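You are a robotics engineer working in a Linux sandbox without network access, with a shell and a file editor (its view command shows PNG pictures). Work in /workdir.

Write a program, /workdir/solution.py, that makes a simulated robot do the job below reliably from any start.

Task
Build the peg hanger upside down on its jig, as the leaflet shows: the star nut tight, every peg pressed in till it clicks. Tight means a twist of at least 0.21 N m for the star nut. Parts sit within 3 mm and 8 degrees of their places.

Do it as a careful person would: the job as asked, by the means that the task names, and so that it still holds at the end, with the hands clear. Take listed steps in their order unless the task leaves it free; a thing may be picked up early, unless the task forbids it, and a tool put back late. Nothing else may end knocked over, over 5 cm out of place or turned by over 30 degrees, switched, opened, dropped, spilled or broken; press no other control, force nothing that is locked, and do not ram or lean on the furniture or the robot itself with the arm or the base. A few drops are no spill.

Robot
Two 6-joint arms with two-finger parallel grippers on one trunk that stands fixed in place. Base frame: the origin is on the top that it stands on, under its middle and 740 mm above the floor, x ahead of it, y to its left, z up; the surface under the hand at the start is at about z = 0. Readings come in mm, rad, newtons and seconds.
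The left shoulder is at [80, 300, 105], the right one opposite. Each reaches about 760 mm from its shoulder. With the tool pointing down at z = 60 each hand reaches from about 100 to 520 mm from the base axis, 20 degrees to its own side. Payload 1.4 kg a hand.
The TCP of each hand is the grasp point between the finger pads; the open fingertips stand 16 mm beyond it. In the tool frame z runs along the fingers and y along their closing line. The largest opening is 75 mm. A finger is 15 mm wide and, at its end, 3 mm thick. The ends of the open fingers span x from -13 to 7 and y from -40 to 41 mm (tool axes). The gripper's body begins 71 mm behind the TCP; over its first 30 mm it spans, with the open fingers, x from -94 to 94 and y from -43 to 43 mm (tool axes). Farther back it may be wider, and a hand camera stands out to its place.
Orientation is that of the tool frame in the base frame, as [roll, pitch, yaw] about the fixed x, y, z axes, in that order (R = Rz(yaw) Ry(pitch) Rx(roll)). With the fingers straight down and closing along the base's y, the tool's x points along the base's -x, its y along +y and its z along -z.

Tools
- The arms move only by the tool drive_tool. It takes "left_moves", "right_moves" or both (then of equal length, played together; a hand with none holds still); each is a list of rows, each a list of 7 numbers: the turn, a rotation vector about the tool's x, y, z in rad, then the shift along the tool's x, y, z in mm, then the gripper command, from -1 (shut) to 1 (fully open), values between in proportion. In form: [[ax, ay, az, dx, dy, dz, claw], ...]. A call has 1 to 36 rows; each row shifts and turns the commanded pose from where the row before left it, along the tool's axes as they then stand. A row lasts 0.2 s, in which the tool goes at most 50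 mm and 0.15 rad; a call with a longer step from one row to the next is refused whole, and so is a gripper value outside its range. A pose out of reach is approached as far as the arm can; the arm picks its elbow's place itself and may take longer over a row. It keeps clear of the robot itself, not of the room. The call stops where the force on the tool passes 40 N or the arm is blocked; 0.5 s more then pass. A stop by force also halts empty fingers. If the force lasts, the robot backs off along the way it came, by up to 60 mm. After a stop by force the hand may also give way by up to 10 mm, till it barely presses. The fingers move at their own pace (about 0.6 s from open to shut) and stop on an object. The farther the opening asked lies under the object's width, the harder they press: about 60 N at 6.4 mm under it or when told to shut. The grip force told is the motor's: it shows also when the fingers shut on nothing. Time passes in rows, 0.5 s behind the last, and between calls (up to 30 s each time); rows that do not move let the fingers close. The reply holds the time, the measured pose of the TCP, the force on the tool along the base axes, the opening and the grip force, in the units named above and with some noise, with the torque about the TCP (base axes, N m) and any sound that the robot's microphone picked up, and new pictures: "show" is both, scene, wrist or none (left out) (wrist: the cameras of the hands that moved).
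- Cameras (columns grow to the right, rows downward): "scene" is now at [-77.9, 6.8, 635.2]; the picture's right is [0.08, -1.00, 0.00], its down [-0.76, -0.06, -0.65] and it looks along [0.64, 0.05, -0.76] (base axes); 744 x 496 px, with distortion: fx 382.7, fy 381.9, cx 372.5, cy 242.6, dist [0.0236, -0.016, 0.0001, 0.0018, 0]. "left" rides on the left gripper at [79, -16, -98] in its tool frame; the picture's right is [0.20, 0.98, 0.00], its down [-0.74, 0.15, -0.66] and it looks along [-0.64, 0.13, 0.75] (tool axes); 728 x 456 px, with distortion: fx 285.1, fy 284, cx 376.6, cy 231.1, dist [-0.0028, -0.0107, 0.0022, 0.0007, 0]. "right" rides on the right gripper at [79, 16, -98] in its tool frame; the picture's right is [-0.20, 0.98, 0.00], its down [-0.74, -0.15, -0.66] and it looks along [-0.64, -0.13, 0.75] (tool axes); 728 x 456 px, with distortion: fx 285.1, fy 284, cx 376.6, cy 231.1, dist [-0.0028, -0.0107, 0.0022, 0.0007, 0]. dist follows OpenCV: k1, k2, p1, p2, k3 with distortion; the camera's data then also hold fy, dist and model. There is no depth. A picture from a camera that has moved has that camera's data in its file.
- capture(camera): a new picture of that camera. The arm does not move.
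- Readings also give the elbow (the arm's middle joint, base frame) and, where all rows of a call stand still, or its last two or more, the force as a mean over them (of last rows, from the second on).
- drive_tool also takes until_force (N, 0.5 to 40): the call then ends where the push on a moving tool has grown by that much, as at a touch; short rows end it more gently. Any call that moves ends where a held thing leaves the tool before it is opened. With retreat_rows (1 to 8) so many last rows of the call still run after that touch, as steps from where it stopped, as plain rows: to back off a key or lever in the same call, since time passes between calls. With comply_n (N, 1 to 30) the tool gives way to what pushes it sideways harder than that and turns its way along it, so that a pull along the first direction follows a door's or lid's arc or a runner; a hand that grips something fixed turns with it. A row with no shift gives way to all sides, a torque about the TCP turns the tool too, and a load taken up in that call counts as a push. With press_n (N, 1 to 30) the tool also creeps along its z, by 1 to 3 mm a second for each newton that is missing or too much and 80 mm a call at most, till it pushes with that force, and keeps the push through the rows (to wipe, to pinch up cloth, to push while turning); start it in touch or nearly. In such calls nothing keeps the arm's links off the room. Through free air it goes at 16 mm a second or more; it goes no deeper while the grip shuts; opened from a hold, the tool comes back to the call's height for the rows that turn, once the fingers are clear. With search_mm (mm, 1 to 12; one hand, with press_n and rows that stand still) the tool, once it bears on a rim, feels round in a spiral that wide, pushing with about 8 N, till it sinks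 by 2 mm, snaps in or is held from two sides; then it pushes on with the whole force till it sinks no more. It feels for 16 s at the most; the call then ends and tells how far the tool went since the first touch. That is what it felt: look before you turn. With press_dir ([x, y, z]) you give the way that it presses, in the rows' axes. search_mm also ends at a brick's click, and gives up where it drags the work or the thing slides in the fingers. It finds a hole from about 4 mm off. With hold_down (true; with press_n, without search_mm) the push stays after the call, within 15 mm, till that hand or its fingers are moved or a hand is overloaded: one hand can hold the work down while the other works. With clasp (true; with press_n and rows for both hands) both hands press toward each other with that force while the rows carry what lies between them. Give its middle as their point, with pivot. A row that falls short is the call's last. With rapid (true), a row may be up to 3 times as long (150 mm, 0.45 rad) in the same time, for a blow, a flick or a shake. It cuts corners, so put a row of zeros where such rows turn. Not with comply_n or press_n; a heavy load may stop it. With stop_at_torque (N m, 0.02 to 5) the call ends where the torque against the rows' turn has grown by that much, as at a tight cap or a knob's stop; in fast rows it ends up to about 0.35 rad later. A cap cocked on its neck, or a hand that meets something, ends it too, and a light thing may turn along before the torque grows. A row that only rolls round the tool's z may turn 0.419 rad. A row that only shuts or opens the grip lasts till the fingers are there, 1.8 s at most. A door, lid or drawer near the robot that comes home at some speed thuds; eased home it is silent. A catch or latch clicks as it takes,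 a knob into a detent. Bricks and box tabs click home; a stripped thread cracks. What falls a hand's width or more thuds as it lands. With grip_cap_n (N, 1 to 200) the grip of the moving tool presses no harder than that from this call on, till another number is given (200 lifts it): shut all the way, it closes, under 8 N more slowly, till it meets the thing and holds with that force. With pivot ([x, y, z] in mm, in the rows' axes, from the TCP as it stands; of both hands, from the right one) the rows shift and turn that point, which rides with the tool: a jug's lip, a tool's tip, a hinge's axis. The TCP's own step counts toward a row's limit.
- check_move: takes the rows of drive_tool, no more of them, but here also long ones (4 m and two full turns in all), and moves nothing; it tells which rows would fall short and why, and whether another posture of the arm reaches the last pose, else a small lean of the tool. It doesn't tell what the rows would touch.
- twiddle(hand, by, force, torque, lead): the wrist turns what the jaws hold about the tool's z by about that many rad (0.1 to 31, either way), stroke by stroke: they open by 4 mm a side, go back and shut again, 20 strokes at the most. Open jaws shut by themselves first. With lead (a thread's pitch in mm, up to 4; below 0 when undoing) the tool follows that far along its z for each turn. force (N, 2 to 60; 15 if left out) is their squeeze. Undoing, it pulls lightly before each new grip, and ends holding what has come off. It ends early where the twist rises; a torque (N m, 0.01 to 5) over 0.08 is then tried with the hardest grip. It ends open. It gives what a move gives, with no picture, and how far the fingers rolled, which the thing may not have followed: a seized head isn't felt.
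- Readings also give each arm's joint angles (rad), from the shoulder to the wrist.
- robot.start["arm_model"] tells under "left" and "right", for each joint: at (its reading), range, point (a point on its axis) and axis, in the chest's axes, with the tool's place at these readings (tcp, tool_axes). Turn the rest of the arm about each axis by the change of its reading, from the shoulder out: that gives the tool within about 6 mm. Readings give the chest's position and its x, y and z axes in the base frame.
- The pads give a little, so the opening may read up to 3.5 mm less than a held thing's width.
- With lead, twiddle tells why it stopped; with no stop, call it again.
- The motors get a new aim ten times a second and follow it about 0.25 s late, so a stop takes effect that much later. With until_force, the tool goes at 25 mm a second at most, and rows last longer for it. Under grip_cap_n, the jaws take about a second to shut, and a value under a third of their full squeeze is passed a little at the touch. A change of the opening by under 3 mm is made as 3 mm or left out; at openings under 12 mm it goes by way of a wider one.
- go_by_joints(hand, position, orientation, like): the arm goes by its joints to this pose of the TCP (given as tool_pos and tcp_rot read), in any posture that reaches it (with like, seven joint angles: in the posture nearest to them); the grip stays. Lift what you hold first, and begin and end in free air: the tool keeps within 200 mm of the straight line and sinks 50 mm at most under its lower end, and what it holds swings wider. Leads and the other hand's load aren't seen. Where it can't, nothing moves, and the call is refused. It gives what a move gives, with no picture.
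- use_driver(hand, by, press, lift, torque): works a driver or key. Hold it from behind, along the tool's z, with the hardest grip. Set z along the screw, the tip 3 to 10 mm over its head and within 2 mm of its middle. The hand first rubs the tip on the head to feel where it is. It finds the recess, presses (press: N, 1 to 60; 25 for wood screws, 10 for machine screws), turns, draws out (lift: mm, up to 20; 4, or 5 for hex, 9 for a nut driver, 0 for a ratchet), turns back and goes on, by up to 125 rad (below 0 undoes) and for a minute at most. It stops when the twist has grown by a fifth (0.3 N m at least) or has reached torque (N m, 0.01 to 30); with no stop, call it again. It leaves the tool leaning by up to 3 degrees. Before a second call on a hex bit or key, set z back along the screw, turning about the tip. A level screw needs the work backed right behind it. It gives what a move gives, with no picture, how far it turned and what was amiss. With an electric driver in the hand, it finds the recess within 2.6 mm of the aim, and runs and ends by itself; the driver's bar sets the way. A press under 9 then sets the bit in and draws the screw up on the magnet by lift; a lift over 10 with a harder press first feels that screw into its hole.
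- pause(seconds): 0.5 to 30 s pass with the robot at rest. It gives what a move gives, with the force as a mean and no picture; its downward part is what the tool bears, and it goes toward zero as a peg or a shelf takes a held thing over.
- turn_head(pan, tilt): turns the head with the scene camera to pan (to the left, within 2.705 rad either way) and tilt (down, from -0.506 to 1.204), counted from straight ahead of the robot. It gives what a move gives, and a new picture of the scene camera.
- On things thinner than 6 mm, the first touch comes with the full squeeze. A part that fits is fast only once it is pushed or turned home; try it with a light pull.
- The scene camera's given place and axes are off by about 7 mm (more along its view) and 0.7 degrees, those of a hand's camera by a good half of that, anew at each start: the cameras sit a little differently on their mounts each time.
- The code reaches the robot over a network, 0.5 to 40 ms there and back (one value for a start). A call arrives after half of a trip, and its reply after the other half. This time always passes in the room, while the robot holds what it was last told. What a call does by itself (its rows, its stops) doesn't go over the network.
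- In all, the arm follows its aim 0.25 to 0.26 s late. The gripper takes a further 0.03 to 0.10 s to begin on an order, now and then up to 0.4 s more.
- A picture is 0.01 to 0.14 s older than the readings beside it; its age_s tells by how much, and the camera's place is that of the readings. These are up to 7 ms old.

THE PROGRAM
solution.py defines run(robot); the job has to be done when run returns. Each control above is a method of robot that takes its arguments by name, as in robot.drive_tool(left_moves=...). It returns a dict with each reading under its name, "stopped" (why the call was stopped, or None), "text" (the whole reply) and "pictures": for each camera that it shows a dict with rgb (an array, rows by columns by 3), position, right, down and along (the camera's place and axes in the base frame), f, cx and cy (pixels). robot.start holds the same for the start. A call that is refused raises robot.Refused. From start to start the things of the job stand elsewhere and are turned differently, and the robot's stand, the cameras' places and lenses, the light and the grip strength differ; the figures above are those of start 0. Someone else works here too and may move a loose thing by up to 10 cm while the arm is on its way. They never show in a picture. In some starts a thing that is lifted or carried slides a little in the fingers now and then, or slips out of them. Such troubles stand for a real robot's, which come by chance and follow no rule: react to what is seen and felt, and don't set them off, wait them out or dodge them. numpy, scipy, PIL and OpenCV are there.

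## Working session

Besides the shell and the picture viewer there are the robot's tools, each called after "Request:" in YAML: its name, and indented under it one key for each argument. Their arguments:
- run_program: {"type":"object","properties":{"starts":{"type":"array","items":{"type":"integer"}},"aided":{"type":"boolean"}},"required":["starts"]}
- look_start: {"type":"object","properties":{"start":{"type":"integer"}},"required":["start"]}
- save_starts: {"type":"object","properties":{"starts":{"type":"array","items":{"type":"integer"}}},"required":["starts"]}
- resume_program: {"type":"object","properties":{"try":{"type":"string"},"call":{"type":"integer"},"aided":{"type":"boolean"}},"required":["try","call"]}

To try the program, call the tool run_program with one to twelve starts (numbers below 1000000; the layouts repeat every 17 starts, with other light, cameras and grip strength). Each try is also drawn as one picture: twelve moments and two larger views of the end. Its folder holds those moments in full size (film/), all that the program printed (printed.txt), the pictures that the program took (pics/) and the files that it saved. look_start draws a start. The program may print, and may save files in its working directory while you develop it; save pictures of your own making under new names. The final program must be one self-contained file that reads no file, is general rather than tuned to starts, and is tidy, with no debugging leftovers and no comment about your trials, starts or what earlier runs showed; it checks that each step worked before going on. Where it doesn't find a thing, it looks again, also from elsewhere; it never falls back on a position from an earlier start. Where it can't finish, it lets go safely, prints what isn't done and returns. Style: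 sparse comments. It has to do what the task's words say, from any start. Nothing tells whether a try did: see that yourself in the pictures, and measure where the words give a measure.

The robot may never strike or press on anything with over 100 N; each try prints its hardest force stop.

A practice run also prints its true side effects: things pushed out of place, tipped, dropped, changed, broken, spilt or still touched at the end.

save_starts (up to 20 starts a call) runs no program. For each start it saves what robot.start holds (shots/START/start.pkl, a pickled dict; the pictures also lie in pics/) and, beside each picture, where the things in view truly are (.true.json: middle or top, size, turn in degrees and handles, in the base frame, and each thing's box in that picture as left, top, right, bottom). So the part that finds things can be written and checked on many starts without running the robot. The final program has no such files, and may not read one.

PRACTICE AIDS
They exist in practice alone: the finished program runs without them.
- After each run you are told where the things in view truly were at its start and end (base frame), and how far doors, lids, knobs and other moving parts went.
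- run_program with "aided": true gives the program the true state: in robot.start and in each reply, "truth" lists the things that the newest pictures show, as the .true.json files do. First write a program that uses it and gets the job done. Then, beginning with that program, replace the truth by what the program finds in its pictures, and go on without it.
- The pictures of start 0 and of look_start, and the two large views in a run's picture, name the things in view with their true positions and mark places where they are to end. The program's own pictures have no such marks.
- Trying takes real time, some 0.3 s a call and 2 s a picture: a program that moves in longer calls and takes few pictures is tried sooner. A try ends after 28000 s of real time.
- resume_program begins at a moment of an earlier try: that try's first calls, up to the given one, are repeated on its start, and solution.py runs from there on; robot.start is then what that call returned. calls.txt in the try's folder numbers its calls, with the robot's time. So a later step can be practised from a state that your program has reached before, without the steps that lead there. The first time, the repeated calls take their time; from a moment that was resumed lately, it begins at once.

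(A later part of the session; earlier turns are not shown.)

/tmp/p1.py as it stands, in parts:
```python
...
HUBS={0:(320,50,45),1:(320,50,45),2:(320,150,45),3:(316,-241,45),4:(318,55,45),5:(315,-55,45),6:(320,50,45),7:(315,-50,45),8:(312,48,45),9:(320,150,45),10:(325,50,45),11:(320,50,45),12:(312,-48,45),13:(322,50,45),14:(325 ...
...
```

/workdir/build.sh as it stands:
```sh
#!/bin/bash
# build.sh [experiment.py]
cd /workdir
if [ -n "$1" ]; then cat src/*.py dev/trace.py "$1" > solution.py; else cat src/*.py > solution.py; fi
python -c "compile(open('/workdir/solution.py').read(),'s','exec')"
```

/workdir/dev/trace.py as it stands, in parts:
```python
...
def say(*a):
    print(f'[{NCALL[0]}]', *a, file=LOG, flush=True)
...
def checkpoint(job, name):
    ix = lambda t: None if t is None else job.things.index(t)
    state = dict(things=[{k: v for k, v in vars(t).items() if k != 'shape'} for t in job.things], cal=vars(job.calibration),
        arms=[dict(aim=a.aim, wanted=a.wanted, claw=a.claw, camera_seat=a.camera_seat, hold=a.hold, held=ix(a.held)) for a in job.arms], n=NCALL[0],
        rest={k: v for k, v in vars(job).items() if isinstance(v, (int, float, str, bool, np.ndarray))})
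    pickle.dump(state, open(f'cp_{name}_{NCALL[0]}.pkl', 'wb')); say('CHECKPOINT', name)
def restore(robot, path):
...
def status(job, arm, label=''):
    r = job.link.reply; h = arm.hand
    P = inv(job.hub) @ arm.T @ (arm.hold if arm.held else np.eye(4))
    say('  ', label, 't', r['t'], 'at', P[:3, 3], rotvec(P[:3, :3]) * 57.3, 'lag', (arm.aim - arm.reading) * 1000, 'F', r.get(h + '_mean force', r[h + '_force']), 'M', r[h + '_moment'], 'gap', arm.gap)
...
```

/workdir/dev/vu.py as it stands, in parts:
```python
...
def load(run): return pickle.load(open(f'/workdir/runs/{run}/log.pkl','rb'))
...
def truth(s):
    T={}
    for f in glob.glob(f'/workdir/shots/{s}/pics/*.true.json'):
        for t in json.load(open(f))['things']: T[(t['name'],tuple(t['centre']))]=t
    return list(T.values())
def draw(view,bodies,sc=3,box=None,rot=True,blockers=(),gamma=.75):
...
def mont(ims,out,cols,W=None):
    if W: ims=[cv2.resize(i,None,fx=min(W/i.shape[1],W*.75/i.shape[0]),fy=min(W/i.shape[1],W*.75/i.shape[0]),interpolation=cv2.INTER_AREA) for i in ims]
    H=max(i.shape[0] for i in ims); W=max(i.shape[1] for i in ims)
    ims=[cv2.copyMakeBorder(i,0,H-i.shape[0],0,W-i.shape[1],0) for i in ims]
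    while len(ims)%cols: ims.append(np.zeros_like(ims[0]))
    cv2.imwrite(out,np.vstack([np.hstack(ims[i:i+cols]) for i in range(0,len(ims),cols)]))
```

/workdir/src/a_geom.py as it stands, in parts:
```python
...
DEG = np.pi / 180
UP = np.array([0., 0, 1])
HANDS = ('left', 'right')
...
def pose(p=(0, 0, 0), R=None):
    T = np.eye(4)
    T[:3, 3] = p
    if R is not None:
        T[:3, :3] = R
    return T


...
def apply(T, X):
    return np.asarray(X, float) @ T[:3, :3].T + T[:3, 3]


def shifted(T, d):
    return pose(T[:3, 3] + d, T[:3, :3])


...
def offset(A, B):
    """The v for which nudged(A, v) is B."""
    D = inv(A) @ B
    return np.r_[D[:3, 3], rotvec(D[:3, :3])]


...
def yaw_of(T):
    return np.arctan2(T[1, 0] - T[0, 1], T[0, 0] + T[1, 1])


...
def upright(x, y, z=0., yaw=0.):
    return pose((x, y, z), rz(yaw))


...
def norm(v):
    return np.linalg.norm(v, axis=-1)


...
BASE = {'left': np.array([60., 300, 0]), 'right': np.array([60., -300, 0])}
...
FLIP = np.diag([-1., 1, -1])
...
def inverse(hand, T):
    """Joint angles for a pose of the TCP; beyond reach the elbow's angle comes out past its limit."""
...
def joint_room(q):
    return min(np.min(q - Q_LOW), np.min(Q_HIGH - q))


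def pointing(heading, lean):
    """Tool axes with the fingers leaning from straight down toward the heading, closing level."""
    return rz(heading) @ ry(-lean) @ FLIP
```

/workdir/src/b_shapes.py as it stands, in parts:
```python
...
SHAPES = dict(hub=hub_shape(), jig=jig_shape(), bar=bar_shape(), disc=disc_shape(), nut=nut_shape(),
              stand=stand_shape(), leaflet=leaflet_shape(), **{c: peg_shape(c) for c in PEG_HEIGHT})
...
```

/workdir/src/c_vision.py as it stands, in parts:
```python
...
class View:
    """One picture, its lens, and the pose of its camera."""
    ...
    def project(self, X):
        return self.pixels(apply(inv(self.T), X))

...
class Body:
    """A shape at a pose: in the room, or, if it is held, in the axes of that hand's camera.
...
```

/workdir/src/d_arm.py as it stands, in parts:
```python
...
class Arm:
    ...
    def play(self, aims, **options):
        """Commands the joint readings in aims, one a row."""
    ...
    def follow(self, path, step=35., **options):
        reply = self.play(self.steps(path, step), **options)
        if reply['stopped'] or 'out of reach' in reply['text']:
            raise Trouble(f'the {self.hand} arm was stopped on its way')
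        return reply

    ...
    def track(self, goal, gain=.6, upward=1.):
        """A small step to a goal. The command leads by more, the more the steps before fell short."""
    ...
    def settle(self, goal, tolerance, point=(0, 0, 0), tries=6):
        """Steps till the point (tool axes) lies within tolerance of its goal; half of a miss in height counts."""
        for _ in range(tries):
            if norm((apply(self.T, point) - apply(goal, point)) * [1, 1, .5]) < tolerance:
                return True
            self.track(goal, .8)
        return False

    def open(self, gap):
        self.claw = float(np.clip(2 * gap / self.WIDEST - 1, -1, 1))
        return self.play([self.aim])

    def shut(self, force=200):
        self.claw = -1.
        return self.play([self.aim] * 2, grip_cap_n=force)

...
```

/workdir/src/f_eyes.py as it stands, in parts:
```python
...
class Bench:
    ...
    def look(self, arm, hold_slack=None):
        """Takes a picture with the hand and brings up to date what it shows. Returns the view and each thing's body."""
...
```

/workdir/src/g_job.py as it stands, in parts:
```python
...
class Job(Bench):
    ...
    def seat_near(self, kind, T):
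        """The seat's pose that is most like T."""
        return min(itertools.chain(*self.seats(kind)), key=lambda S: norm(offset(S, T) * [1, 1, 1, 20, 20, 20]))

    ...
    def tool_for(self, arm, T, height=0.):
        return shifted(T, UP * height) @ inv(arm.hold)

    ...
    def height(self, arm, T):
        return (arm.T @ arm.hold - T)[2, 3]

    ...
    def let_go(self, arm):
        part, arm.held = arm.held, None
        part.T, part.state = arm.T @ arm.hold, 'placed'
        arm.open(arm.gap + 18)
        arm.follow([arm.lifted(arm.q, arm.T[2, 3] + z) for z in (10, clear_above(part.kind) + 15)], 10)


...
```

```bash
cd /workdir; cat /tmp/p1.py | head -40; cat > /tmp/n1.py <<'EOF'
exec(open('/workdir/dev/vu.py').read())
for s in range(17):
    hub=[t for t in truth(s) if 'hub' in t['name']]
    if not hub: print(s,'nohub'); continue
    c=np.array(hub[0]['centre'],float); c[0]+=10
    for hand in HANDS:
        r=norm(c[:2]-BASE[hand][:2]); rad=np.arctan2(*(c-BASE[hand])[1::-1])
        out=[]
        for lean in (0,5,10,15,20,25,30,40):
            ok=[]
            hs=np.arange(-120,121,5)
            for h in hs:
                R=pointing(rad+h*DEG,lean*DEG)
                room=min(joint_room(inverse(hand,pose(np.r_[c[:2],z]-R@[-1,0,6],R))) for z in (135,152))
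                ok.append(room>0.07)
            ok=np.array(ok)
            out.append(f'{lean}:{hs[ok].min()}..{hs[ok].max()}' if ok.any() else f'{lean}:-')
        print(s,hand[0],round(r),' '.join(out))
EOF
python /tmp/n1.py
```

```text
exec(open('/workdir/dev/vu.py').read())
HUBS={0:(320,50,45),1:(320,50,45),2:(320,150,45),3:(316,-241,45),4:(318,55,45),5:(315,-55,45),6:(320,50,45),7:(315,-50,45),8:(312,48,45),9:(320,150,45),10:(325,50,45),11:(320,50,45),12:(312,-48,45),13:(322,50,45),14:(325,50,45),15:(332,92,0),16:(397,163,0)}
LEAF={0:(234,77,-2),1:(236,-109,-1),2:(227,-86,4),3:(227,102,-2),4:(240,-82,-1),5:(232,45,-8),6:(243,34,4),7:(245,52,0),8:(213,-133,9),9:(228,26,-9),10:(247,-11,0),11:(250,-79,1),12:(253,122,0),13:(240,55,2),14:(256,111,-2),15:(227,-13,-50),16:(242,-98,-42)}
def layout(s):
    x,y,a=HUBS[s]; H=upright(x,y,0,a*DEG); lx,ly,la=LEAF[s]
    things=[Thing('hub',H,'fixed'),Thing('jig',H,'fixed'),Thing('leaflet',upright(x,y,0,la*DEG)@upright(lx,ly),'fixed')]
    for t in truth(s):
        n=t['name']; T=upright(*t['centre'][:2],0,t['yaw']*DEG)
        if n=='hanger arm': things.append(Thing('bar',T@upright(-62,0)))
        elif n=='lock disc': things.append(Thing('disc',T))
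        elif n=='star nut': things.append(Thing('nut',T))
        elif n=='peg stand': things.append(Thing('stand',T,'fixed'))
        elif n.endswith('peg'): things.append(Thing(n.split()[-2],shifted(T,UP*15)))
    return H,things
def seats_of(H,kind):
    half=upright(0,0,0,np.pi)
    if kind=='bar': return [[H@Q@upright(PIN_AT,0,PLATE_Z)] for Q in QUARTERS]
    if kind in SOCKET_AT: return [[H@Q@upright(PIN_AT+SOCKET_AT[kind],0,PLATE_Z+SOCKET_TOP)@x for x in (np.eye(4),half)] for Q in QUARTERS]
    z=PLATE_Z+BAR_TOP+{'disc':0,'nut':DISC_TOP,'green':DISC_TOP+NUT_TOP}[kind]
    return [[H@upright(0,0,z,a*DEG) for a in range(0,360,90 if kind=='green' else 30)]]
class R: pass
if __name__=='__main__':
  for s in map(int,sys.argv[1:]):
    r=R(); r.start=shot(s); link=Link(r); cal=Calibration(); cal.x[[3,27]]=-2.3*DEG
    arms=[Arm(link,cal,h) for h in HANDS]; H,things=layout(s); out=[]; t0=time.time()
    for kind in ('bar','disc','nut','yellow','red','green'):
        seats=seats_of(H,kind); o=[]
        while parts:=[t for t in things if t.kind==kind and t.state=='loose']:
            cost,(part,j,arm,g)=plan_step(arms,parts,seats,[t for t in things if t not in parts])
            o.append(f'{arm.hand[0].upper()}{g.lean/DEG:.0f}'+('s' if g.width==16 and kind!='bar' else '') if arm else f'--({cost:.0f})')
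            part.T=seats.pop(j)[0]; part.state='placed'
        out.append(kind[0]+':'+' '.join(o))
    print(s,' | '.join(out),round(time.time()-t0),flush=True)
0 nohub
1 nohub
2 l 309 0:-120..120 5:-90..90 10:-85..85 15:-85..85 20:-85..85 25:-80..80 30:-80..80 40:-75..75
2 r 525 0:- 5:- 10:- 15:- 20:- 25:- 30:-15..15 40:-50..50
3 nohub
4 nohub
5 nohub
6 nohub
7 nohub
8 nohub
9 nohub
10 nohub
11 nohub
12 nohub
13 nohub
14 nohub
15 l 350 0:- 5:-30..30 10:-70..70 15:-75..75 20:-80..80 25:-80..80 30:-80..80 40:-75..75
15 r 483 0:- 5:- 10:- 15:- 20:- 25:-40..40 30:-55..55 40:-65..65
16 nohub
```

```bash
cd /workdir; cp /tmp/p1.py dev/p1.py; cat > /tmp/n1.py <<'EOF'
__name__='x'
exec(open('/workdir/dev/p1.py').read())
for s in range(17):
    c=np.array([*HUBS[s][:2],0.]); c[0]+=10
    for hand in HANDS:
        r=norm(c[:2]-BASE[hand][:2]); rad=np.arctan2(*(c-BASE[hand])[1::-1])
        out=[]
        for lean in (0,5,10,15,20,25,30,40):
            ok=[]
            hs=np.arange(-120,121,5)
            for h in hs:
                R=pointing(rad+h*DEG,lean*DEG)
                room=min(joint_room(inverse(hand,pose(np.r_[c[:2],z]-R@[-1,0,6],R))+[0,0,0,2.3*DEG,0,0]) for z in (135,152))
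                ok.append(room>0.05)
            ok=np.array(ok)
            out.append(f'{lean}:{hs[ok].min()}..{hs[ok].max()}' if ok.any() else f'{lean}:-')
        print(s,hand[0],round(r),' '.join(out))
    print('     nut at',[t['centre'] for t in truth(s) if 'nut' in t['name']])
EOF
python /tmp/n1.py
```

```text
0 l 368 0:- 5:- 10:-55..55 15:-65..65 20:-70..70 25:-75..75 30:-75..75 40:-75..75
0 r 442 0:- 5:- 10:- 15:-15..15 20:-50..50 25:-60..60 30:-65..65 40:-70..70
     nut at [[405.0, -138.0, 17.0]]
1 l 368 0:- 5:- 10:-55..55 15:-65..65 20:-70..70 25:-75..75 30:-75..75 40:-75..75
1 r 442 0:- 5:- 10:- 15:-15..15 20:-50..50 25:-60..60 30:-65..65 40:-70..70
     nut at [[413.0, -256.0, 17.0]]
2 l 309 0:- 5:-75..75 10:-80..80 15:-80..80 20:-80..80 25:-80..80 30:-80..80 40:-75..75
2 r 525 0:- 5:- 10:- 15:- 20:- 25:- 30:-20..20 40:-50..50
     nut at [[492.0, -132.0, 17.0]]
3 l 603 0:- 5:- 10:- 15:- 20:- 25:- 30:- 40:-
3 r 272 0:- 5:-85..85 10:-85..85 15:-80..80 20:-80..80 25:-80..80 30:-80..80 40:-75..75
     nut at [[491.0, -453.0, 17.0]]
4 l 363 0:- 5:- 10:-60..60 15:-70..70 20:-75..75 25:-75..75 30:-75..75 40:-75..75
4 r 445 0:- 5:- 10:- 15:-5..5 20:-45..45 25:-55..55 30:-65..65 40:-70..70
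     nut at [[418.0, -255.0, 17.0]]
5 l 443 0:- 5:- 10:- 15:-10..10 20:-45..45 25:-60..60 30:-65..65 40:-70..70
5 r 361 0:- 5:- 10:-60..60 15:-70..70 20:-75..75 25:-75..75 30:-75..75 40:-75..75
     nut at [[459.0, -256.0, 17.0]]
6 l 368 0:- 5:- 10:-55..55 15:-65..65 20:-70..70 25:-75..75 30:-75..75 40:-75..75
6 r 442 0:- 5:- 10:- 15:-15..15 20:-50..50 25:-60..60 30:-65..65 40:-70..70
     nut at [[532.0, -146.0, 17.0]]
7 l 439 0:- 5:- 10:- 15:-20..20 20:-50..50 25:-60..60 30:-65..65 40:-70..70
7 r 364 0:- 5:- 10:-55..55 15:-70..70 20:-70..70 25:-75..75 30:-75..75 40:-75..75
     nut at [[498.0, -335.0, 17.0]]
8 l 364 0:- 5:- 10:-55..55 15:-70..70 20:-75..75 25:-75..75 30:-75..75 40:-75..75
8 r 436 0:- 5:- 10:- 15:-25..25 20:-50..50 25:-60..60 30:-65..65 40:-70..70
     nut at [[465.0, -114.0, 17.0]]
9 l 309 0:- 5:-75..75 10:-80..80 15:-80..80 20:-80..80 25:-80..80 30:-80..80 40:-75..75
9 r 525 0:- 5:- 10:- 15:- 20:- 25:- 30:-20..20 40:-50..50
     nut at [[445.0, -40.0, 17.0]]
10 l 372 0:- 5:- 10:-50..50 15:-65..65 20:-70..70 25:-75..75 30:-75..75 40:-75..75
10 r 445 0:- 5:- 10:- 15:0..0 20:-45..45 25:-55..55 30:-65..65 40:-70..70
     nut at [[442.0, -178.0, 17.0]]
11 l 368 0:- 5:- 10:-55..55 15:-65..65 20:-70..70 25:-75..75 30:-75..75 40:-75..75
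11 r 442 0:- 5:- 10:- 15:-15..15 20:-50..50 25:-60..60 30:-65..65 40:-70..70
     nut at [[442.0, -276.0, 17.0]]
12 l 436 0:- 5:- 10:- 15:-25..25 20:-50..50 25:-60..60 30:-65..65 40:-70..70
12 r 364 0:- 5:- 10:-55..55 15:-70..70 20:-75..75 25:-75..75 30:-75..75 40:-75..75
     nut at [[516.0, -292.0, 17.0]]
13 l 369 0:- 5:- 10:-55..55 15:-65..65 20:-70..70 25:-75..75 30:-75..75 40:-75..75
13 r 443 0:- 5:- 10:- 15:-10..10 20:-45..45 25:-60..60 30:-65..65 40:-70..70
     nut at [[485.0, -187.0, 17.0]]
14 l 372 0:- 5:- 10:-50..50 15:-65..65 20:-70..70 25:-75..75 30:-75..75 40:-75..75
14 r 445 0:- 5:- 10:- 15:0..0 20:-45..45 25:-55..55 30:-65..65 40:-70..70
     nut at [[492.0, -91.0, 17.0]]
15 l 350 0:- 5:- 10:-65..65 15:-70..70 20:-75..75 25:-75..75 30:-75..75 40:-75..75
15 r 483 0:- 5:- 10:- 15:- 20:- 25:-40..40 30:-50..50 40:-60..60
     nut at [[257.0, -214.0, 17.0]]
16 l 373 0:- 5:- 10:-50..50 15:-65..65 20:-70..70 25:-75..75 30:-75..75 40:-75..75
16 r 579 0:- 5:- 10:- 15:- 20:- 25:- 30:- 40:-10..10
     nut at [[379.0, -105.0, 17.0]]
```

```bash
cd /workdir; cat > dev/e4.py <<'EOF'
def experiment(robot):
    job = restore(robot, '010_start0/cp_nut_208.pkl'); arm = job.arms[1]; nut = arm.held
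    T = job.seat_near('nut', arm.T @ arm.hold)
    say('radial', np.arctan2(*(T[:3, 3] - BASE['right'])[1::-1]) * 57.3, 'heading', yaw_of(pose(R=arm.T[:3, :3] @ FLIP)) * 57.3)
    def at(yaw, h): return job.tool_for(arm, T @ upright(0, 0, 0, yaw * DEG), h)
    arm.follow([inverse(arm.hand, at(a, 20)) for a in range(0, 56, 5)], 20)
    T = T @ upright(0, 0, 0, 55 * DEG)
    arm.track(at(0, 19)); job.look(arm); arm.track(at(0, 18)); arm.settle(at(0, 17), .5)
    for h in (15, 13, 11, 9, 7):
        arm.track(at(0, h), .4, upward=0); status(job, arm, h)
    job.look(arm)
    h = job.height(arm, T)
    for a in range(-10, -111, -10):
        arm.track(at(a, job.height(arm, T) - 4), .4, upward=0); status(job, arm, a)
    job.look(arm)
    checkpoint(job, 'turned')
    job.let_go(arm); job.look(arm); say(offset(T, nut.T) * [1, 1, 1, 57, 57, 57])
EOF
./build.sh dev/e4.py
```

```text
(no output)
```

Request:
resume_program:
  try: "010_start0"
  call: 208

```text
start 0: the program ran to its end; ended at 259 s after 32 calls; force stops 0; side effects: none; picture: runs/011_start0/film.png
truly, at the start (base frame, mm): hanger arm middle [262.0, 235.0, 9.0], turned 8.0 degrees; hanger arm middle [332.0, 318.0, 9.0], turned 25.0 degrees; hanger arm middle [323.0, 397.0, 9.0], turned -178.0 degrees; hanger arm middle [254.0, 465.0, 9.0], turned -10.0 degrees; lock disc middle [459.0, 315.0, 9.0], turned -89.0 degrees; large yellow peg middle [167.0, -239.0, 43.0], turned -92.0 degrees; small red peg middle [169.0, -187.0, 34.0], turned -92.0 degrees; large yellow peg middle [221.0, -189.0, 43.0], turned -92.0 degrees; small red peg middle [165.0, -290.0, 34.0], turned -92.0 degrees; large yellow peg middle [273.0, -191.0, 43.0], turned -92.0 degrees; small red peg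 middle [219.0, -241.0, 34.0], turned -92.0 degrees; large yellow peg middle [269.0, -295.0, 43.0], turned -92.0 degrees; small red peg middle [271.0, -243.0, 34.0], turned -92.0 degrees; star nut middle [405.0, -138.0, 17.0], turned -66.0 degrees; green peg middle [217.0, -293.0, 39.0], turned -92.0 degrees; peg stand middle [219.0, -241.0, 8.0], turned -92.0 degrees
truly, at the end (base frame, mm): hanger arm middle [382.0, 113.0, 102.0], turned 45.0 degrees; hanger arm middle [382.0, -12.0, 102.0], turned -45.0 degrees; hanger arm middle [257.0, 113.0, 102.0], turned 135.0 degrees; hanger arm middle [256.0, -13.0, 102.0], turned -135.0 degrees; lock disc middle [319.0, 49.0, 116.0], turned -78.0 degrees; large yellow peg middle [167.0, -239.0, 43.0], turned -92.0 degrees; small red peg middle [169.0, -187.0, 34.0], turned -92.0 degrees; large yellow peg middle [221.0, -189.0, 43.0], turned -92.0 degrees; small red peg middle [165.0, -290.0, 34.0], turned -92.0 degrees; large yellow peg middle [273.0, -191.0, 43.0], turned -92.0 degrees; small red peg middle [219.0, -241.0, 34.0], turned -92.0 degrees; large yellow peg middle [269.0, -295.0, 43.0], turned -92.0 degrees; small red peg middle [271.0, -243.0, 34.0], turned -92.0 degrees; star nut middle [319.0, 50.0, 149.0], turned -151.0 degrees; green peg middle [217.0, -293.0, 39.0], turned -92.0 degrees; hanger hub middle [319.0, 50.0, 72.0], turned -45.0 degrees
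```

```bash
cd /workdir; grep -v "track miss" runs/011_start0/trace.txt | cut -c1-220
```

```text
[209] radial 52.32400766219287 heading 53.9769009975684
[212] look#0 r cam [-0.6  0.1  0.1 -0.0  0.1  0.0] hu:0.55/111 ji:0.79/94 ba:0.83/87 ba:0.82/43 ba:0.85/154 di:0.73/224 ba:0.83/79 nu*:0.68/150
[212]       hold moved (tool axes) [ 0.0 -0.0 -0.1] [ 0.1 -0.4 -0.2] part at [ -0.5   0.7 145.2] [ 0.1 -0.3 34.8]
[219]    settle False miss [ 0.8 -0.6 -0.7] lag [ 2.7 -3.2  2.4 -5.3 -4.3 -5.4]
[220]    15 t 239.9 at [  0.6   0.1 138.7] [ 0.0  0.1 35.1] lag [ 0.6 -6.1  8.2 -9.2 -3.3 -4.4] F [3.2, 3.3, 1.4] M [-0.06, 0.02, -0.02] gap 31.9
[221]    13 t 240.6 at [  0.8   0.1 138.5] [ 0.1  0.0 35.1] lag [  1.5  -9.9  21.3 -18.2  -5.3  -4.7] F [1.9, 3.1, 3.7] M [-0.08, 0.03, 0.01] gap 31.9
[222]    11 t 241.3 at [  1.0  -0.9 138.8] [-0.1 -0.4 34.9] lag [  3.3  -1.6  16.6 -13.1  -4.4  -3.4] F [7.3, 8.3, 7.2] M [-0.11, 0.09, -0.06] gap 31.9
[223]    9 t 242.1 at [  0.7   1.1 138.2] [-0.2 -0.6 35.3] lag [-0.5  4.0 13.2 -9.9 -4.5 -5.1] F [-7.8, -6.7, -4.4] M [0.06, 0.02, -0.01] gap 31.9
[224]    7 t 242.9 at [  0.8  -0.3 138.7] [-0.2 -0.7 35.0] lag [ 2.0 10.5 11.8 -7.6 -5.0 -3.7] F [6.6, 7.2, 7.4] M [-0.07, 0.03, 0.0] gap 31.9
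[225] look#1 r cam [-0.7 -0.0 -0.0  0.0 -0.0  0.0] hu:0.57/113 ji:0.77/91 ba:0.83/76 ba:0.85/50 ba:0.86/155 di:0.72/212 ba:0.83/102 nu*:0.70/151
[225]       hold moved (tool axes) [-0.2 -0.1  0.0] [ 0.0 -0.1  0.1] part at [  1.4  -0.5 138.6] [-0.1 -0.8 34.8]
[226]    -10 t 244.2 at [  1.2   0.1 138.4] [ 0.1  0.1 25.1] lag [  2.1  -0.4  15.6 -10.5  -6.7  -4.2] F [-2.8, -4.7, -1.9] M [0.0, 0.06, 0.07] gap 31.9
[227]    -20 t 245.4 at [  0.8  -0.2 139.3] [-0.1 -0.2 15.1] lag [ 1.6  7.3  6.4 -3.6 -4.5 -3.9] F [8.1, 7.3, 4.8] M [-0.03, 0.07, 0.1] gap 31.9
[228]    -30 t 246.6 at [  1.1  -0.6 139.2] [-0.1  0.2  4.9] lag [ 2.1  0.6 13.8 -9.0 -2.4 -1.6] F [4.0, 3.4, 4.6] M [-0.05, 0.08, 0.03] gap 31.9
[229]    -40 t 247.7 at [  1.2  -0.7 138.9] [-0.2  0.3 -4.7] lag [  2.6  -5.7  22.4 -16.1  -2.8  -7.0] F [2.3, 1.4, 2.2] M [-0.02, 0.11, 0.03] gap 31.9
[230]    -50 t 248.9 at [  1.2  -0.8 138.9] [ -0.1  -0.4 -14.8] lag [ 3.6  5.7  4.7  0.4 -3.2 -8.5] F [-3.1, -6.0, -0.7] M [0.04, 0.02, 0.13] gap 31.9
[231]    -60 t 250.0 at [  0.9  -0.5 139.4] [  0.2   0.0 -24.9] lag [ 5.8  3.9  9.0 -3.5 -8.1 -6.8] F [2.2, 1.0, 0.5] M [-0.04, 0.02, 0.07] gap 31.9
[232]    -70 t 251.2 at [  0.1   0.0 139.4] [ -0.3  -0.1 -35.2] lag [ 0.9  5.6  4.9 -2.6  3.0 -0.7] F [-2.1, -4.2, -2.6] M [0.06, 0.0, 0.11] gap 31.9
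[233]    -80 t 252.3 at [  0.5   0.4 139.3] [ -0.1   0.2 -44.6] lag [ 2.1  0.9 12.1 -7.4 -3.4 -7.9] F [-4.4, -8.0, -5.6] M [0.09, 0.0, 0.09] gap 31.9
[234]    -90 t 253.5 at [  0.9   0.4 139.4] [  0.2  -0.0 -55.1] lag [ 2.0  4.6  6.0 -1.1 -2.6 -2.1] F [5.5, 5.9, 3.4] M [-0.09, 0.07, 0.1] gap 31.9
[235]    -100 t 254.6 at [  1.6  -0.2 137.6] [  0.1   0.0 -64.9] lag [ 3.6  3.1  1.0  6.1 -3.8 -6.0] F [1.1, 1.0, -0.7] M [0.04, 0.02, 0.06] gap 31.9
[236]    -110 t 255.8 at [  0.5  -0.5 136.5] [ -0.2  -0.1 -74.8] lag [ 2.7  4.9  0.2  4.5 -0.3 -8.6] F [-0.1, 0.3, 0.3] M [0.01, 0.02, 0.05] gap 31.9
[237] look#2 r cam [-0.0 -0.3  1.6  0.2 -0.2 -0.1] hu:0.76/113 ji:0.79/99 ba:0.88/45 ba:0.84/121 ba:0.85/154 di:0.74/202 ba:0.81/153 nu*:0.74/151
[237]       hold moved (tool axes) [0.0 0.0 0.1] [-0.1  0.5  0.0] part at [  0.3  -1.2 135.2] [ -0.1   0.7 -74.9]
[237] CHECKPOINT turned
[240] look#3 r cam [ 0.1  0.1 -0.7  0.2  0.1 -0.0] hu:0.71/23 ji:0.80/113 st:0.83/10 ba:0.83/135 ba:0.83/152 di:0.71/112 nu:0.74/190 ba:0.92/30
[240] [  -1.2   -0.4    8.4   -0.1   -0.2 -109.8]
[240] real 285
```

```bash
cd /workdir; cat >> dev/vu.py <<'EOF'
def looks(run): return pickle.load(open(f'/workdir/runs/{run}/looks.pkl','rb'))
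def unpack(L):
    v=View.__new__(View); v.rgb=L['rgb'].astype(np.float32); v.K=L['K']; v.dist=L['dist']; v.T=L['T']; v.expected=L['expected']; v.spread=L['spread']
    v.size=np.array(v.rgb.shape[1::-1]); v.hidden=np.unpackbits(L['hidden'])[:v.rgb.shape[0]*v.rgb.shape[1]].reshape(v.rgb.shape[:2])>0; v.maps={}
    B=[]
    for kind,state,T,exp,slack,held,sup,seen in L['bodies']:
        b=Body(SHAPES[kind],T,slack,held); b.expected=exp; b.kind=kind; b.state=state; B.append(b)
    return v,B
def around(v,B,X,half,sc=5,marks=True):
    u,w=v.project(np.array(X,float)[None])[0]
    im=draw(v,B if marks else [],sc,rot=False)
    x0,y0=int(max(u-half,0)*sc),int(max(w-half*.75,0)*sc)
    return im[y0:y0+int(1.5*half*sc),x0:x0+int(2*half*sc)][::-1,::-1].copy()
EOF
cat > /tmp/v1.py <<'EOF'
exec(open('/workdir/dev/vu.py').read())
Ls=looks('011_start0'); ims=[]
for i in (0,1,2,3):
    v,B=unpack(Ls[i]); X=apply(Ls[i]['hub'],[0,0,138])
    ims+=[around(v,B,X,90,4,False),around(v,B,X,90,4)]
mont(ims,'/tmp/o.png',2)
EOF
python /tmp/v1.py
```

```text
(no output)
```

View /tmp/o.png

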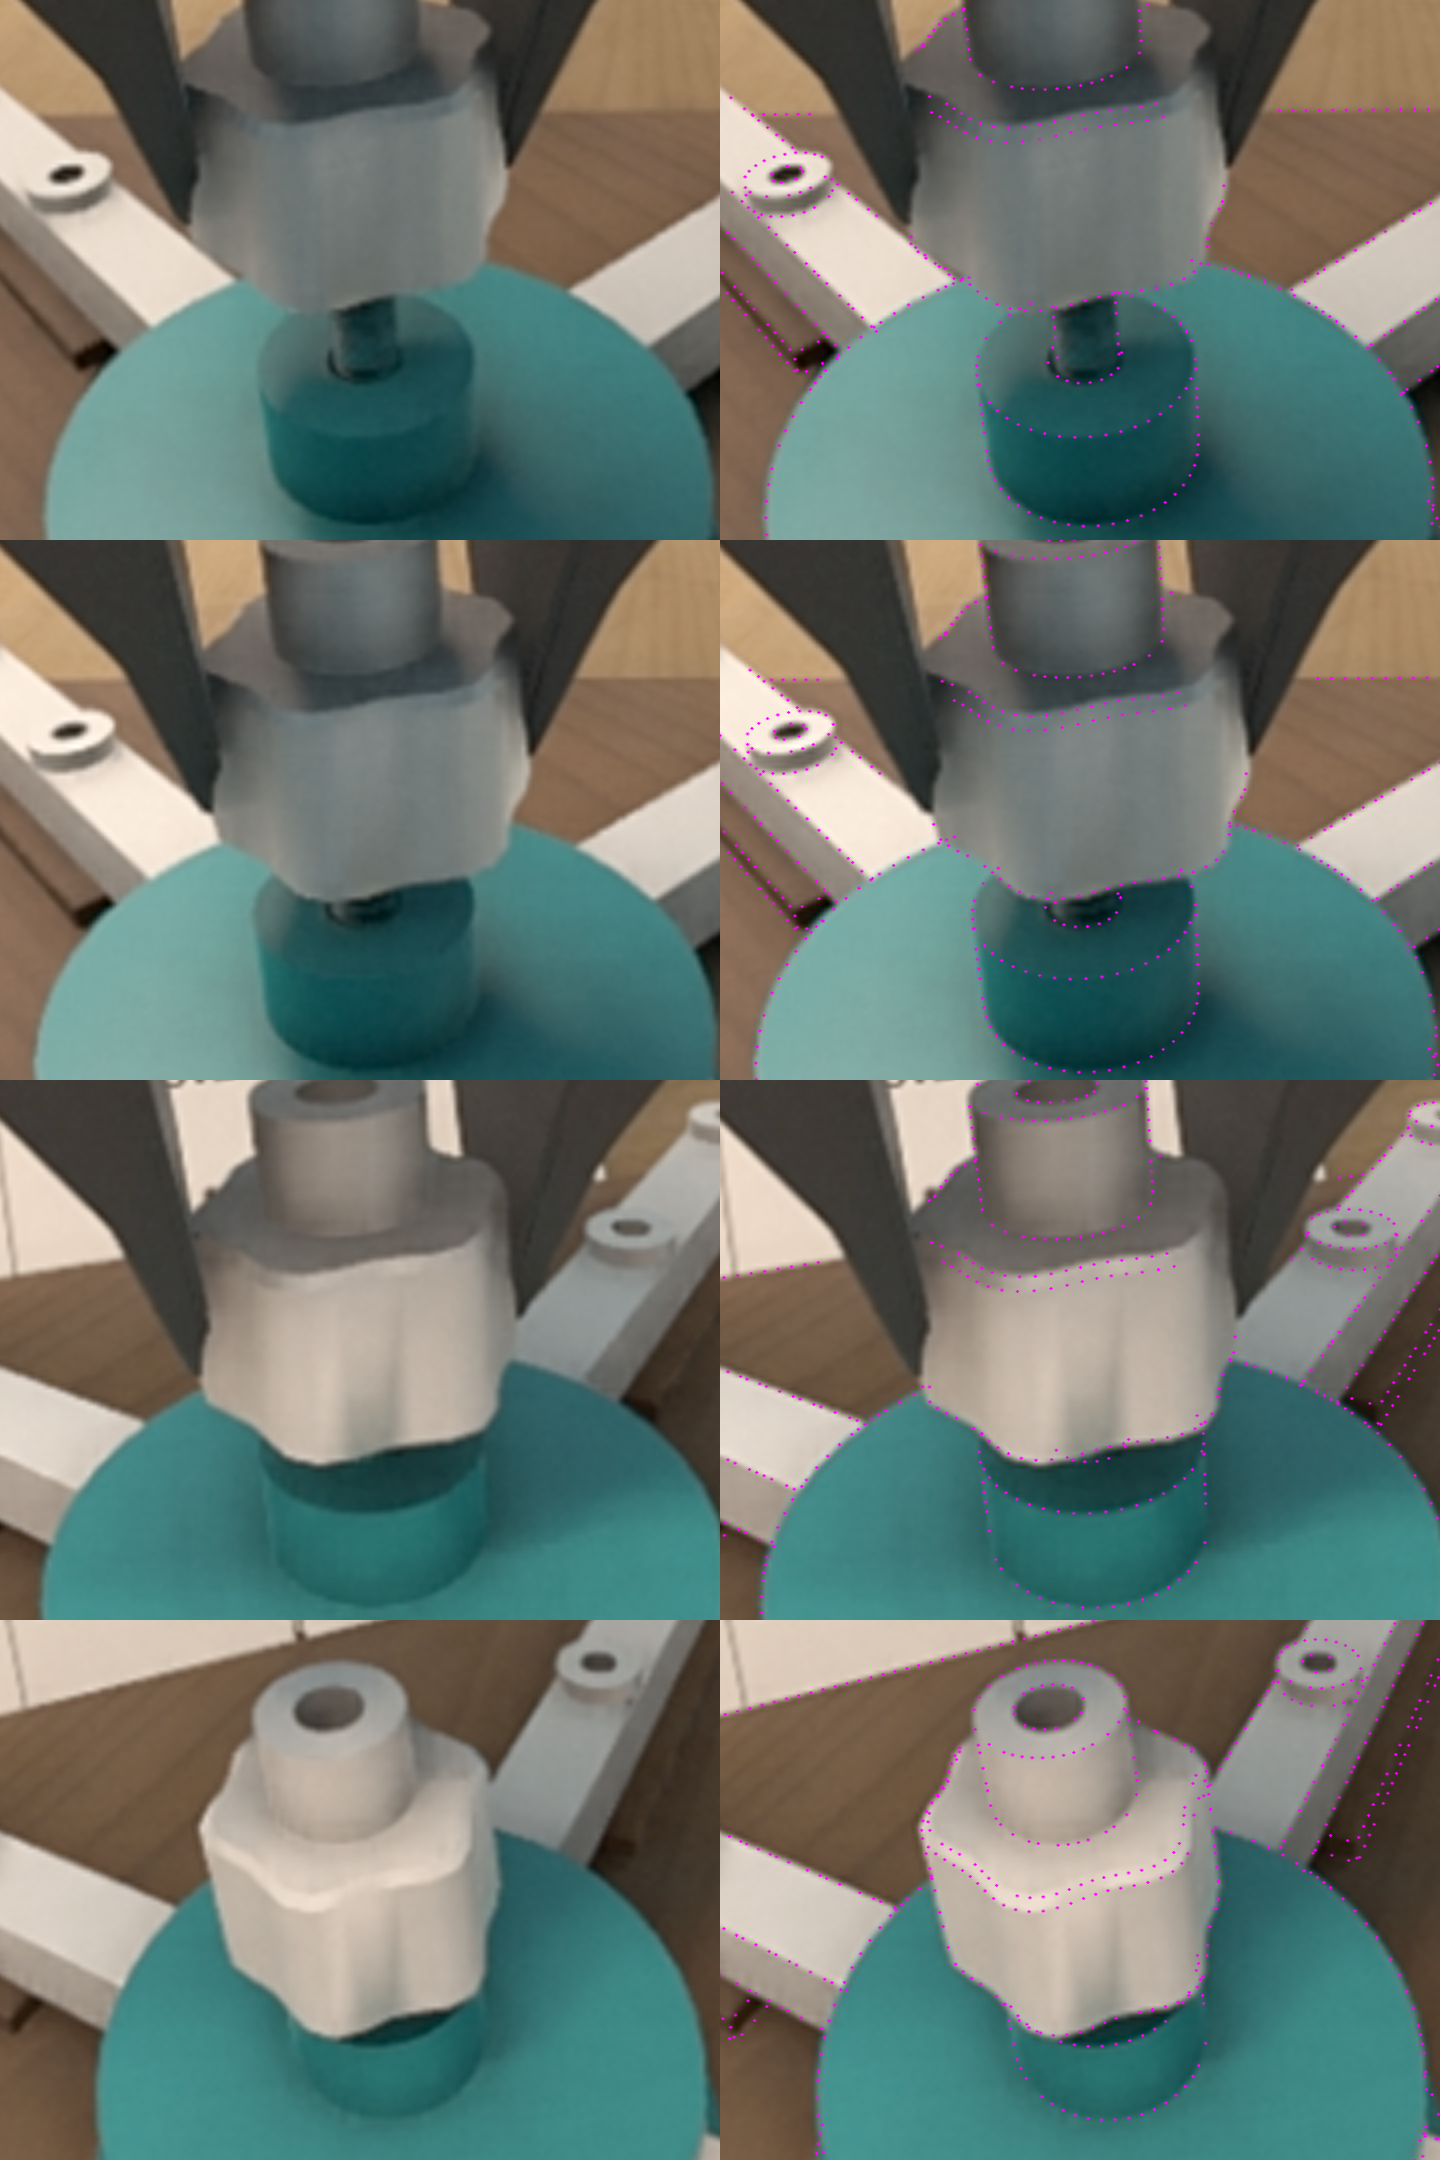

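```bash
cd /workdir; cat > dev/e4.py <<'EOF'
def experiment(robot):
    job = restore(robot, '010_start0/cp_nut_208.pkl'); arm = job.arms[1]; nut = arm.held
    T = job.seat_near('nut', arm.T @ arm.hold)
    def at(yaw, h): return job.tool_for(arm, T @ upright(0, 0, 0, yaw * DEG), h)
    arm.follow([inverse(arm.hand, at(a, 20)) for a in range(0, 61, 5)], 20)
    T = T @ upright(0, 0, 0, 60 * DEG)
    arm.track(at(0, 19)); arm.track(at(0, 17)); arm.track(shifted(at(0, 15.5), [1, 1, 0])); status(job, arm, 'before')
    down = (arm.T[:3, :3].T @ -UP).tolist()
    r = arm.play([arm.aim] * 2, press_n=5, press_dir=down, search_mm=4); say(r['text']); status(job, arm, 'searched')
    arm.play([arm.aim] * 2); status(job, arm, 'still')
    job.look(arm)
    h = job.height(arm, T)
    arm.aim = arm.wanted = arm.reading
    for n in range(6):
        h = job.height(arm, T)
        r = arm.follow([inverse(arm.hand, at(a, h - 2)) for a in range(0, -121, -5)], 16); status(job, arm, 'turned')
        arm.open(50); h = job.height(arm, T); status(job, arm, 'open')
        arm.follow([inverse(arm.hand, at(a, h)) for a in range(-120, 1, 10)], 16); status(job, arm, 'back')
        arm.shut(); status(job, arm, 'shut')
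    checkpoint(job, 'turned')
    job.let_go(arm); job.look(arm); say(offset(T, nut.T) * [1, 1, 1, 57, 57, 57])
EOF
./build.sh dev/e4.py
```

```text
(no output)
```

Request:
resume_program:
  try: "010_start0"
  call: 208

```text
start 0: the program ran to its end; ended at 334 s after 35 calls; force stops 0; side effects: none; picture: runs/012_start0/film.png
truly, at the start (base frame, mm): hanger arm middle [262.0, 235.0, 9.0], turned 8.0 degrees; hanger arm middle [332.0, 318.0, 9.0], turned 25.0 degrees; hanger arm middle [323.0, 397.0, 9.0], turned -178.0 degrees; hanger arm middle [254.0, 465.0, 9.0], turned -10.0 degrees; lock disc middle [459.0, 315.0, 9.0], turned -89.0 degrees; large yellow peg middle [167.0, -239.0, 43.0], turned -92.0 degrees; small red peg middle [169.0, -187.0, 34.0], turned -92.0 degrees; large yellow peg middle [221.0, -189.0, 43.0], turned -92.0 degrees; small red peg middle [165.0, -290.0, 34.0], turned -92.0 degrees; large yellow peg middle [273.0, -191.0, 43.0], turned -92.0 degrees; small red peg middle [219.0, -241.0, 34.0], turned -92.0 degrees; large yellow peg middle [269.0, -295.0, 43.0], turned -92.0 degrees; small red peg middle [271.0, -243.0, 34.0], turned -92.0 degrees; star nut middle [405.0, -138.0, 17.0], turned -66.0 degrees; green peg middle [217.0, -293.0, 39.0], turned -92.0 degrees; peg stand middle [219.0, -241.0, 8.0], turned -92.0 degrees
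truly, at the end (base frame, mm): hanger arm middle [386.0, 109.0, 102.0], turned 42.0 degrees; hanger arm middle [381.0, -14.0, 102.0], turned -45.0 degrees; hanger arm middle [258.0, 114.0, 102.0], turned 135.0 degrees; hanger arm middle [255.0, -12.0, 102.0], turned -135.0 degrees; lock disc middle [319.0, 50.0, 116.0], turned -81.0 degrees; large yellow peg middle [167.0, -239.0, 43.0], turned -92.0 degrees; small red peg middle [169.0, -187.0, 34.0], turned -92.0 degrees; large yellow peg middle [221.0, -189.0, 43.0], turned -92.0 degrees; small red peg middle [165.0, -290.0, 34.0], turned -92.0 degrees; large yellow peg middle [273.0, -191.0, 43.0], turned -92.0 degrees; small red peg middle [219.0, -241.0, 34.0], turned -92.0 degrees; large yellow peg middle [269.0, -295.0, 43.0], turned -92.0 degrees; small red peg middle [271.0, -243.0, 34.0], turned -92.0 degrees; star nut middle [320.0, 50.0, 146.0], turned -33.0 degrees; green peg middle [217.0, -293.0, 39.0], turned -92.0 degrees; hanger hub middle [320.0, 50.0, 72.0], turned -48.0 degrees
```

```bash
cd /workdir; grep -v "track miss" runs/012_start0/trace.txt | cut -c1-320
```

```text
[213]    before t 235.4 at [  1.2  -0.5 140.9] [-0.2 -0.0 40.1] lag [ -2.6  -0.9  16.6 -16.2   5.0  -1.4] F [4.6, 5.7, 4.7] M [-0.13, 0.05, -0.05] gap 31.8
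[214]     drive_tool stopped in row 2 (right hand): it sank and bears again, or is held from two sides; the commanded pose is now the measured one ['the right tool went since the first touch: [-1.3, 1.9, -6.8]', 'stopped in row 2 (right hand): it sank and bears again, or is held from two sides; the commanded pose is no
[214] t: 246.3
left_tool_pos: [270.0, 398.1, 246.7]
left_tcp_rot: [-3.135, 0.483, -2.683]
left_force: [-0.1, 0.1, 0.1]
left_mean force: [1.32, -0.58, 1.33]
left_moment: [0.0, 0.02, 0.0]
left_finger_gap: 42.4
left_grasp_force: 0.0
left_joint angles: [-0.438, -0.312, 0.0, 1.611, 1.358, 1.574, 0.017]
left_elbow: [5.0, 274.0, 356.0]
right_tool_pos: [323.3, 44.1, 152.3]
right_tcp_rot: [3.112, 0.489, -1.196]
right_force: [4.9, 4.8, 3.3]
right_mean force: [1.75, 0.66, 8.33]
right_moment: [-0.01, 0.08, -0.03]
right_finger_gap: 31.9
right_grasp_force: 59.8
right_joint angles: [0.833, 0.557, 0.0, 1.002, 1.381, 1.122, -1.075]
right_elbow: [167.0, -182.0, 329.1]
right joints allow a turn about the tool's z of: [3.316, -0.873]
the right tool went since the first touch: [-1.3, 1.9, -6.8]
chest position: [-0.1, 0.0, 105.0]
chest axes: [[1.0, 0.0, 0.0], [0.0, 1.0, 0.0], [0.0, 0.0, 1.0]]
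head pan, tilt: [0.497, 0.869]
stopped in row 2 (right hand): it sank and bears again, or is held from two sides; the commanded pose is now the measured one
[214]    searched t 246.3 at [  1.4   4.1 131.1] [ 1.0 -1.1 39.0] lag [0.0 0.0 0.0 0.0 0.0 0.0] F [1.75, 0.66, 8.33] M [-0.01, 0.08, -0.03] gap 31.9
[215]    still t 247.2 at [  1.4   4.1 130.9] [ 1.0 -1.1 39.0] lag [ 0.2 -0.1 -0.6  0.7 -0.0 -0.2] F [4.02, 3.45, 2.98] M [0.01, 0.04, -0.02] gap 31.9
[216] look#0 r cam [-0.8 -0.6 -2.0 -0.0 -0.2 -0.0] hu:0.52/117 ji:0.71/90 ba:0.81/52 ba:0.85/48 ba:0.85/157 di:0.36/204 ba:0.79/136 nu*:0.65/149
[216]       hold moved (tool axes) [ 0.3  0.0 -0.7] [-0.3  1.8  0.2] part at [  1.1   1.8 132.3] [-0.1  0.2 38.6]
[217]    turned t 252.9 at [ -0.3  -2.9 133.3] [ -0.1  -1.2 -79.7] lag [ -0.4  19.5 -23.2  18.4  14.5  -9.0] F [-1.3, -5.4, -2.2] M [0.04, 0.08, 0.08] gap 31.9
[218]    open t 254.3 at [ -0.2  -3.5 133.6] [ -0.1  -1.2 -79.7] lag [  1.2  19.7 -22.4  18.0  14.2 -10.7] F [-1.22, -2.86, -1.56] M [0.0, 0.01, 0.0] gap 49.9
[219]    back t 259.9 at [ -1.0   1.0 134.2] [-0.4 -0.3 40.2] lag [ -4.7  13.8 -19.5  13.1   5.7   0.6] F [-4.5, -3.1, -3.8] M [0.01, -0.09, -0.12] gap 49.9
[220]    shut 32.4 59.8
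[220]    shut t 261.0 at [  0.9   0.8 134.4] [-0.6 -0.5 40.2] lag [ -4.9   9.2 -11.6  14.0   7.6   0.8] F [-1.44, -0.98, 0.07] M [-0.02, 0.01, -0.01] gap 32.4
[221]    turned t 266.6 at [  0.3  -4.5 135.7] [ -0.2  -1.4 -79.8] lag [  1.8  18.8 -21.8  18.9  18.5 -11.4] F [-3.8, -11.0, -0.5] M [0.0, 0.07, 0.13] gap 32.4
[222]    open t 268.0 at [  0.5  -5.1 136.0] [ -0.2  -1.4 -79.8] lag [  3.3  17.9 -19.2  17.8  18.2 -13.0] F [0.42, 0.46, 0.58] M [-0.01, 0.03, -0.03] gap 50.4
[223]    back t 273.6 at [ -1.7   1.7 136.4] [-0.6 -0.2 40.1] lag [ -7.6  17.0 -25.0  15.8   9.2   4.3] F [-7.4, -5.9, -3.6] M [0.02, -0.01, -0.08] gap 50.4
[224]    shut 32.2 59.6
[224]    shut t 275.2 at [  0.3   0.9 136.9] [-0.2 -0.5 40.1] lag [ -2.4   9.9 -13.3  12.6   1.0   0.2] F [-1.66, -1.21, -0.4] M [-0.02, 0.03, 0.02] gap 32.2
[225]    turned t 280.8 at [  0.5  -4.5 137.7] [ -0.1  -1.2 -79.9] lag [  3.8  17.4 -20.5  18.2  14.3 -10.2] F [-2.2, -7.1, -0.3] M [-0.02, 0.05, 0.1] gap 32.2
[226]    open t 282.1 at [  1.0  -5.1 138.0] [ -0.1  -1.2 -79.8] lag [  5.4  15.7 -16.8  17.9  13.5 -14.2] F [-1.03, -3.08, -1.72] M [0.02, 0.03, 0.02] gap 50.2
[227]    back t 287.7 at [ -1.2   2.3 138.3] [-0.3 -0.4 40.2] lag [ -7.0  16.5 -25.9  18.4   4.2   2.4] F [-4.7, -4.5, -3.7] M [0.04, -0.07, -0.05] gap 50.2
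[228]    shut 31.6 60.1
[228]    shut t 289.3 at [  0.7   1.9 139.1] [-0.5 -0.5 40.1] lag [ -6.6  10.7 -13.7  15.8   5.9   3.7] F [-1.03, -0.65, 0.17] M [0.0, -0.02, 0.04] gap 31.6
[229]    turned t 294.9 at [  0.7  -4.3 140.2] [ -0.1  -1.3 -79.9] lag [  2.5  16.4 -18.3  17.5  16.3  -9.3] F [-1.7, -6.3, -0.2] M [0.06, -0.02, 0.07] gap 31.6
[230]    open t 296.7 at [  1.0  -4.9 140.3] [ -0.1  -1.3 -79.9] lag [  4.1  16.2 -17.6  17.8  15.9 -11.0] F [-1.16, -2.43, -1.63] M [0.02, -0.01, -0.03] gap 49.6
[231]    back t 302.2 at [ -1.5   3.6 140.8] [-0.2 -0.3 40.1] lag [ -9.6  16.5 -25.3  18.0   4.1   8.3] F [5.0, 4.0, 3.2] M [-0.08, 0.15, -0.07] gap 49.6
[232]    shut 32.2 59.8
[232]    shut t 303.4 at [  0.5   1.8 140.7] [-0.5 -0.6 40.0] lag [ -6.5  14.9 -23.3  23.2   6.7   6.3] F [1.19, 1.35, 1.29] M [0.02, -0.02, 0.0] gap 32.2
[233]    turned t 308.9 at [  1.2  -4.7 141.5] [ -0.4  -1.5 -79.9] lag [  1.9  12.8 -14.4  15.7  20.6  -9.8] F [-3.2, -11.3, 1.4] M [0.06, 0.04, 0.09] gap 32.2
[234]    open t 311.1 at [  1.7  -6.7 142.0] [ -0.4  -1.6 -80.1] lag [  5.6  11.3 -10.3  13.6  22.6 -10.6] F [0.72, 0.86, 0.51] M [-0.07, -0.04, -0.01] gap 50.2
[235]    back t 316.7 at [ -1.7   2.4 142.4] [-0.2 -0.2 40.1] lag [ -6.6  14.7 -22.4  13.4   2.6   4.1] F [-8.3, -7.7, -5.1] M [-0.06, -0.01, -0.01] gap 50.2
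[236]    shut 31.6 60.5
[236]    shut t 317.8 at [  1.0   2.1 143.5] [-0.5 -0.6 40.1] lag [ -7.1  10.1 -11.3  15.2   6.4   4.7] F [-1.2, -1.16, 0.18] M [-0.08, 0.07, -0.03] gap 31.6
[237]    turned t 323.4 at [  1.1  -5.2 144.5] [ -0.5  -1.7 -80.0] lag [  1.2  15.0 -17.7  17.2  24.9  -8.3] F [-4.2, -10.3, 0.3] M [0.03, 0.0, 0.1] gap 31.6
[238]    open t 324.3 at [ -0.2  -1.6 144.2] [ -0.2  -1.2 -79.9] lag [ -3.7  14.1 -15.8  11.4  16.8  -1.3] F [-0.5, -2.85, -1.75] M [-0.02, -0.11, 0.02] gap 49.6
[239]    back t 330.0 at [ -1.9   3.3 144.8] [-0.2 -0.0 40.2] lag [ -9.0  11.7 -16.1   8.4   4.0   5.5] F [7.1, 6.5, 4.6] M [-0.03, 0.08, 0.01] gap 49.6
[240]    shut 31.6 60.2
[240]    shut t 331.1 at [  0.4   2.3 144.9] [-0.5 -0.5 40.1] lag [ -7.9  12.5 -17.9  18.4   7.0   4.9] F [0.27, 0.49, 0.84] M [0.02, 0.02, 0.03] gap 31.6
[240] CHECKPOINT turned
[243] look#1 r cam [ 0.4  0.1  1.6 -0.0  0.3 -0.1] hu:0.25/13 ji:0.59/102 ba:0.81/96 ba:0.83/156 di:0.34/117 nu:0.15/211
[243] [ 2.0  1.3 20.7 -0.6 -0.3  0.1]
[243] real 166
```

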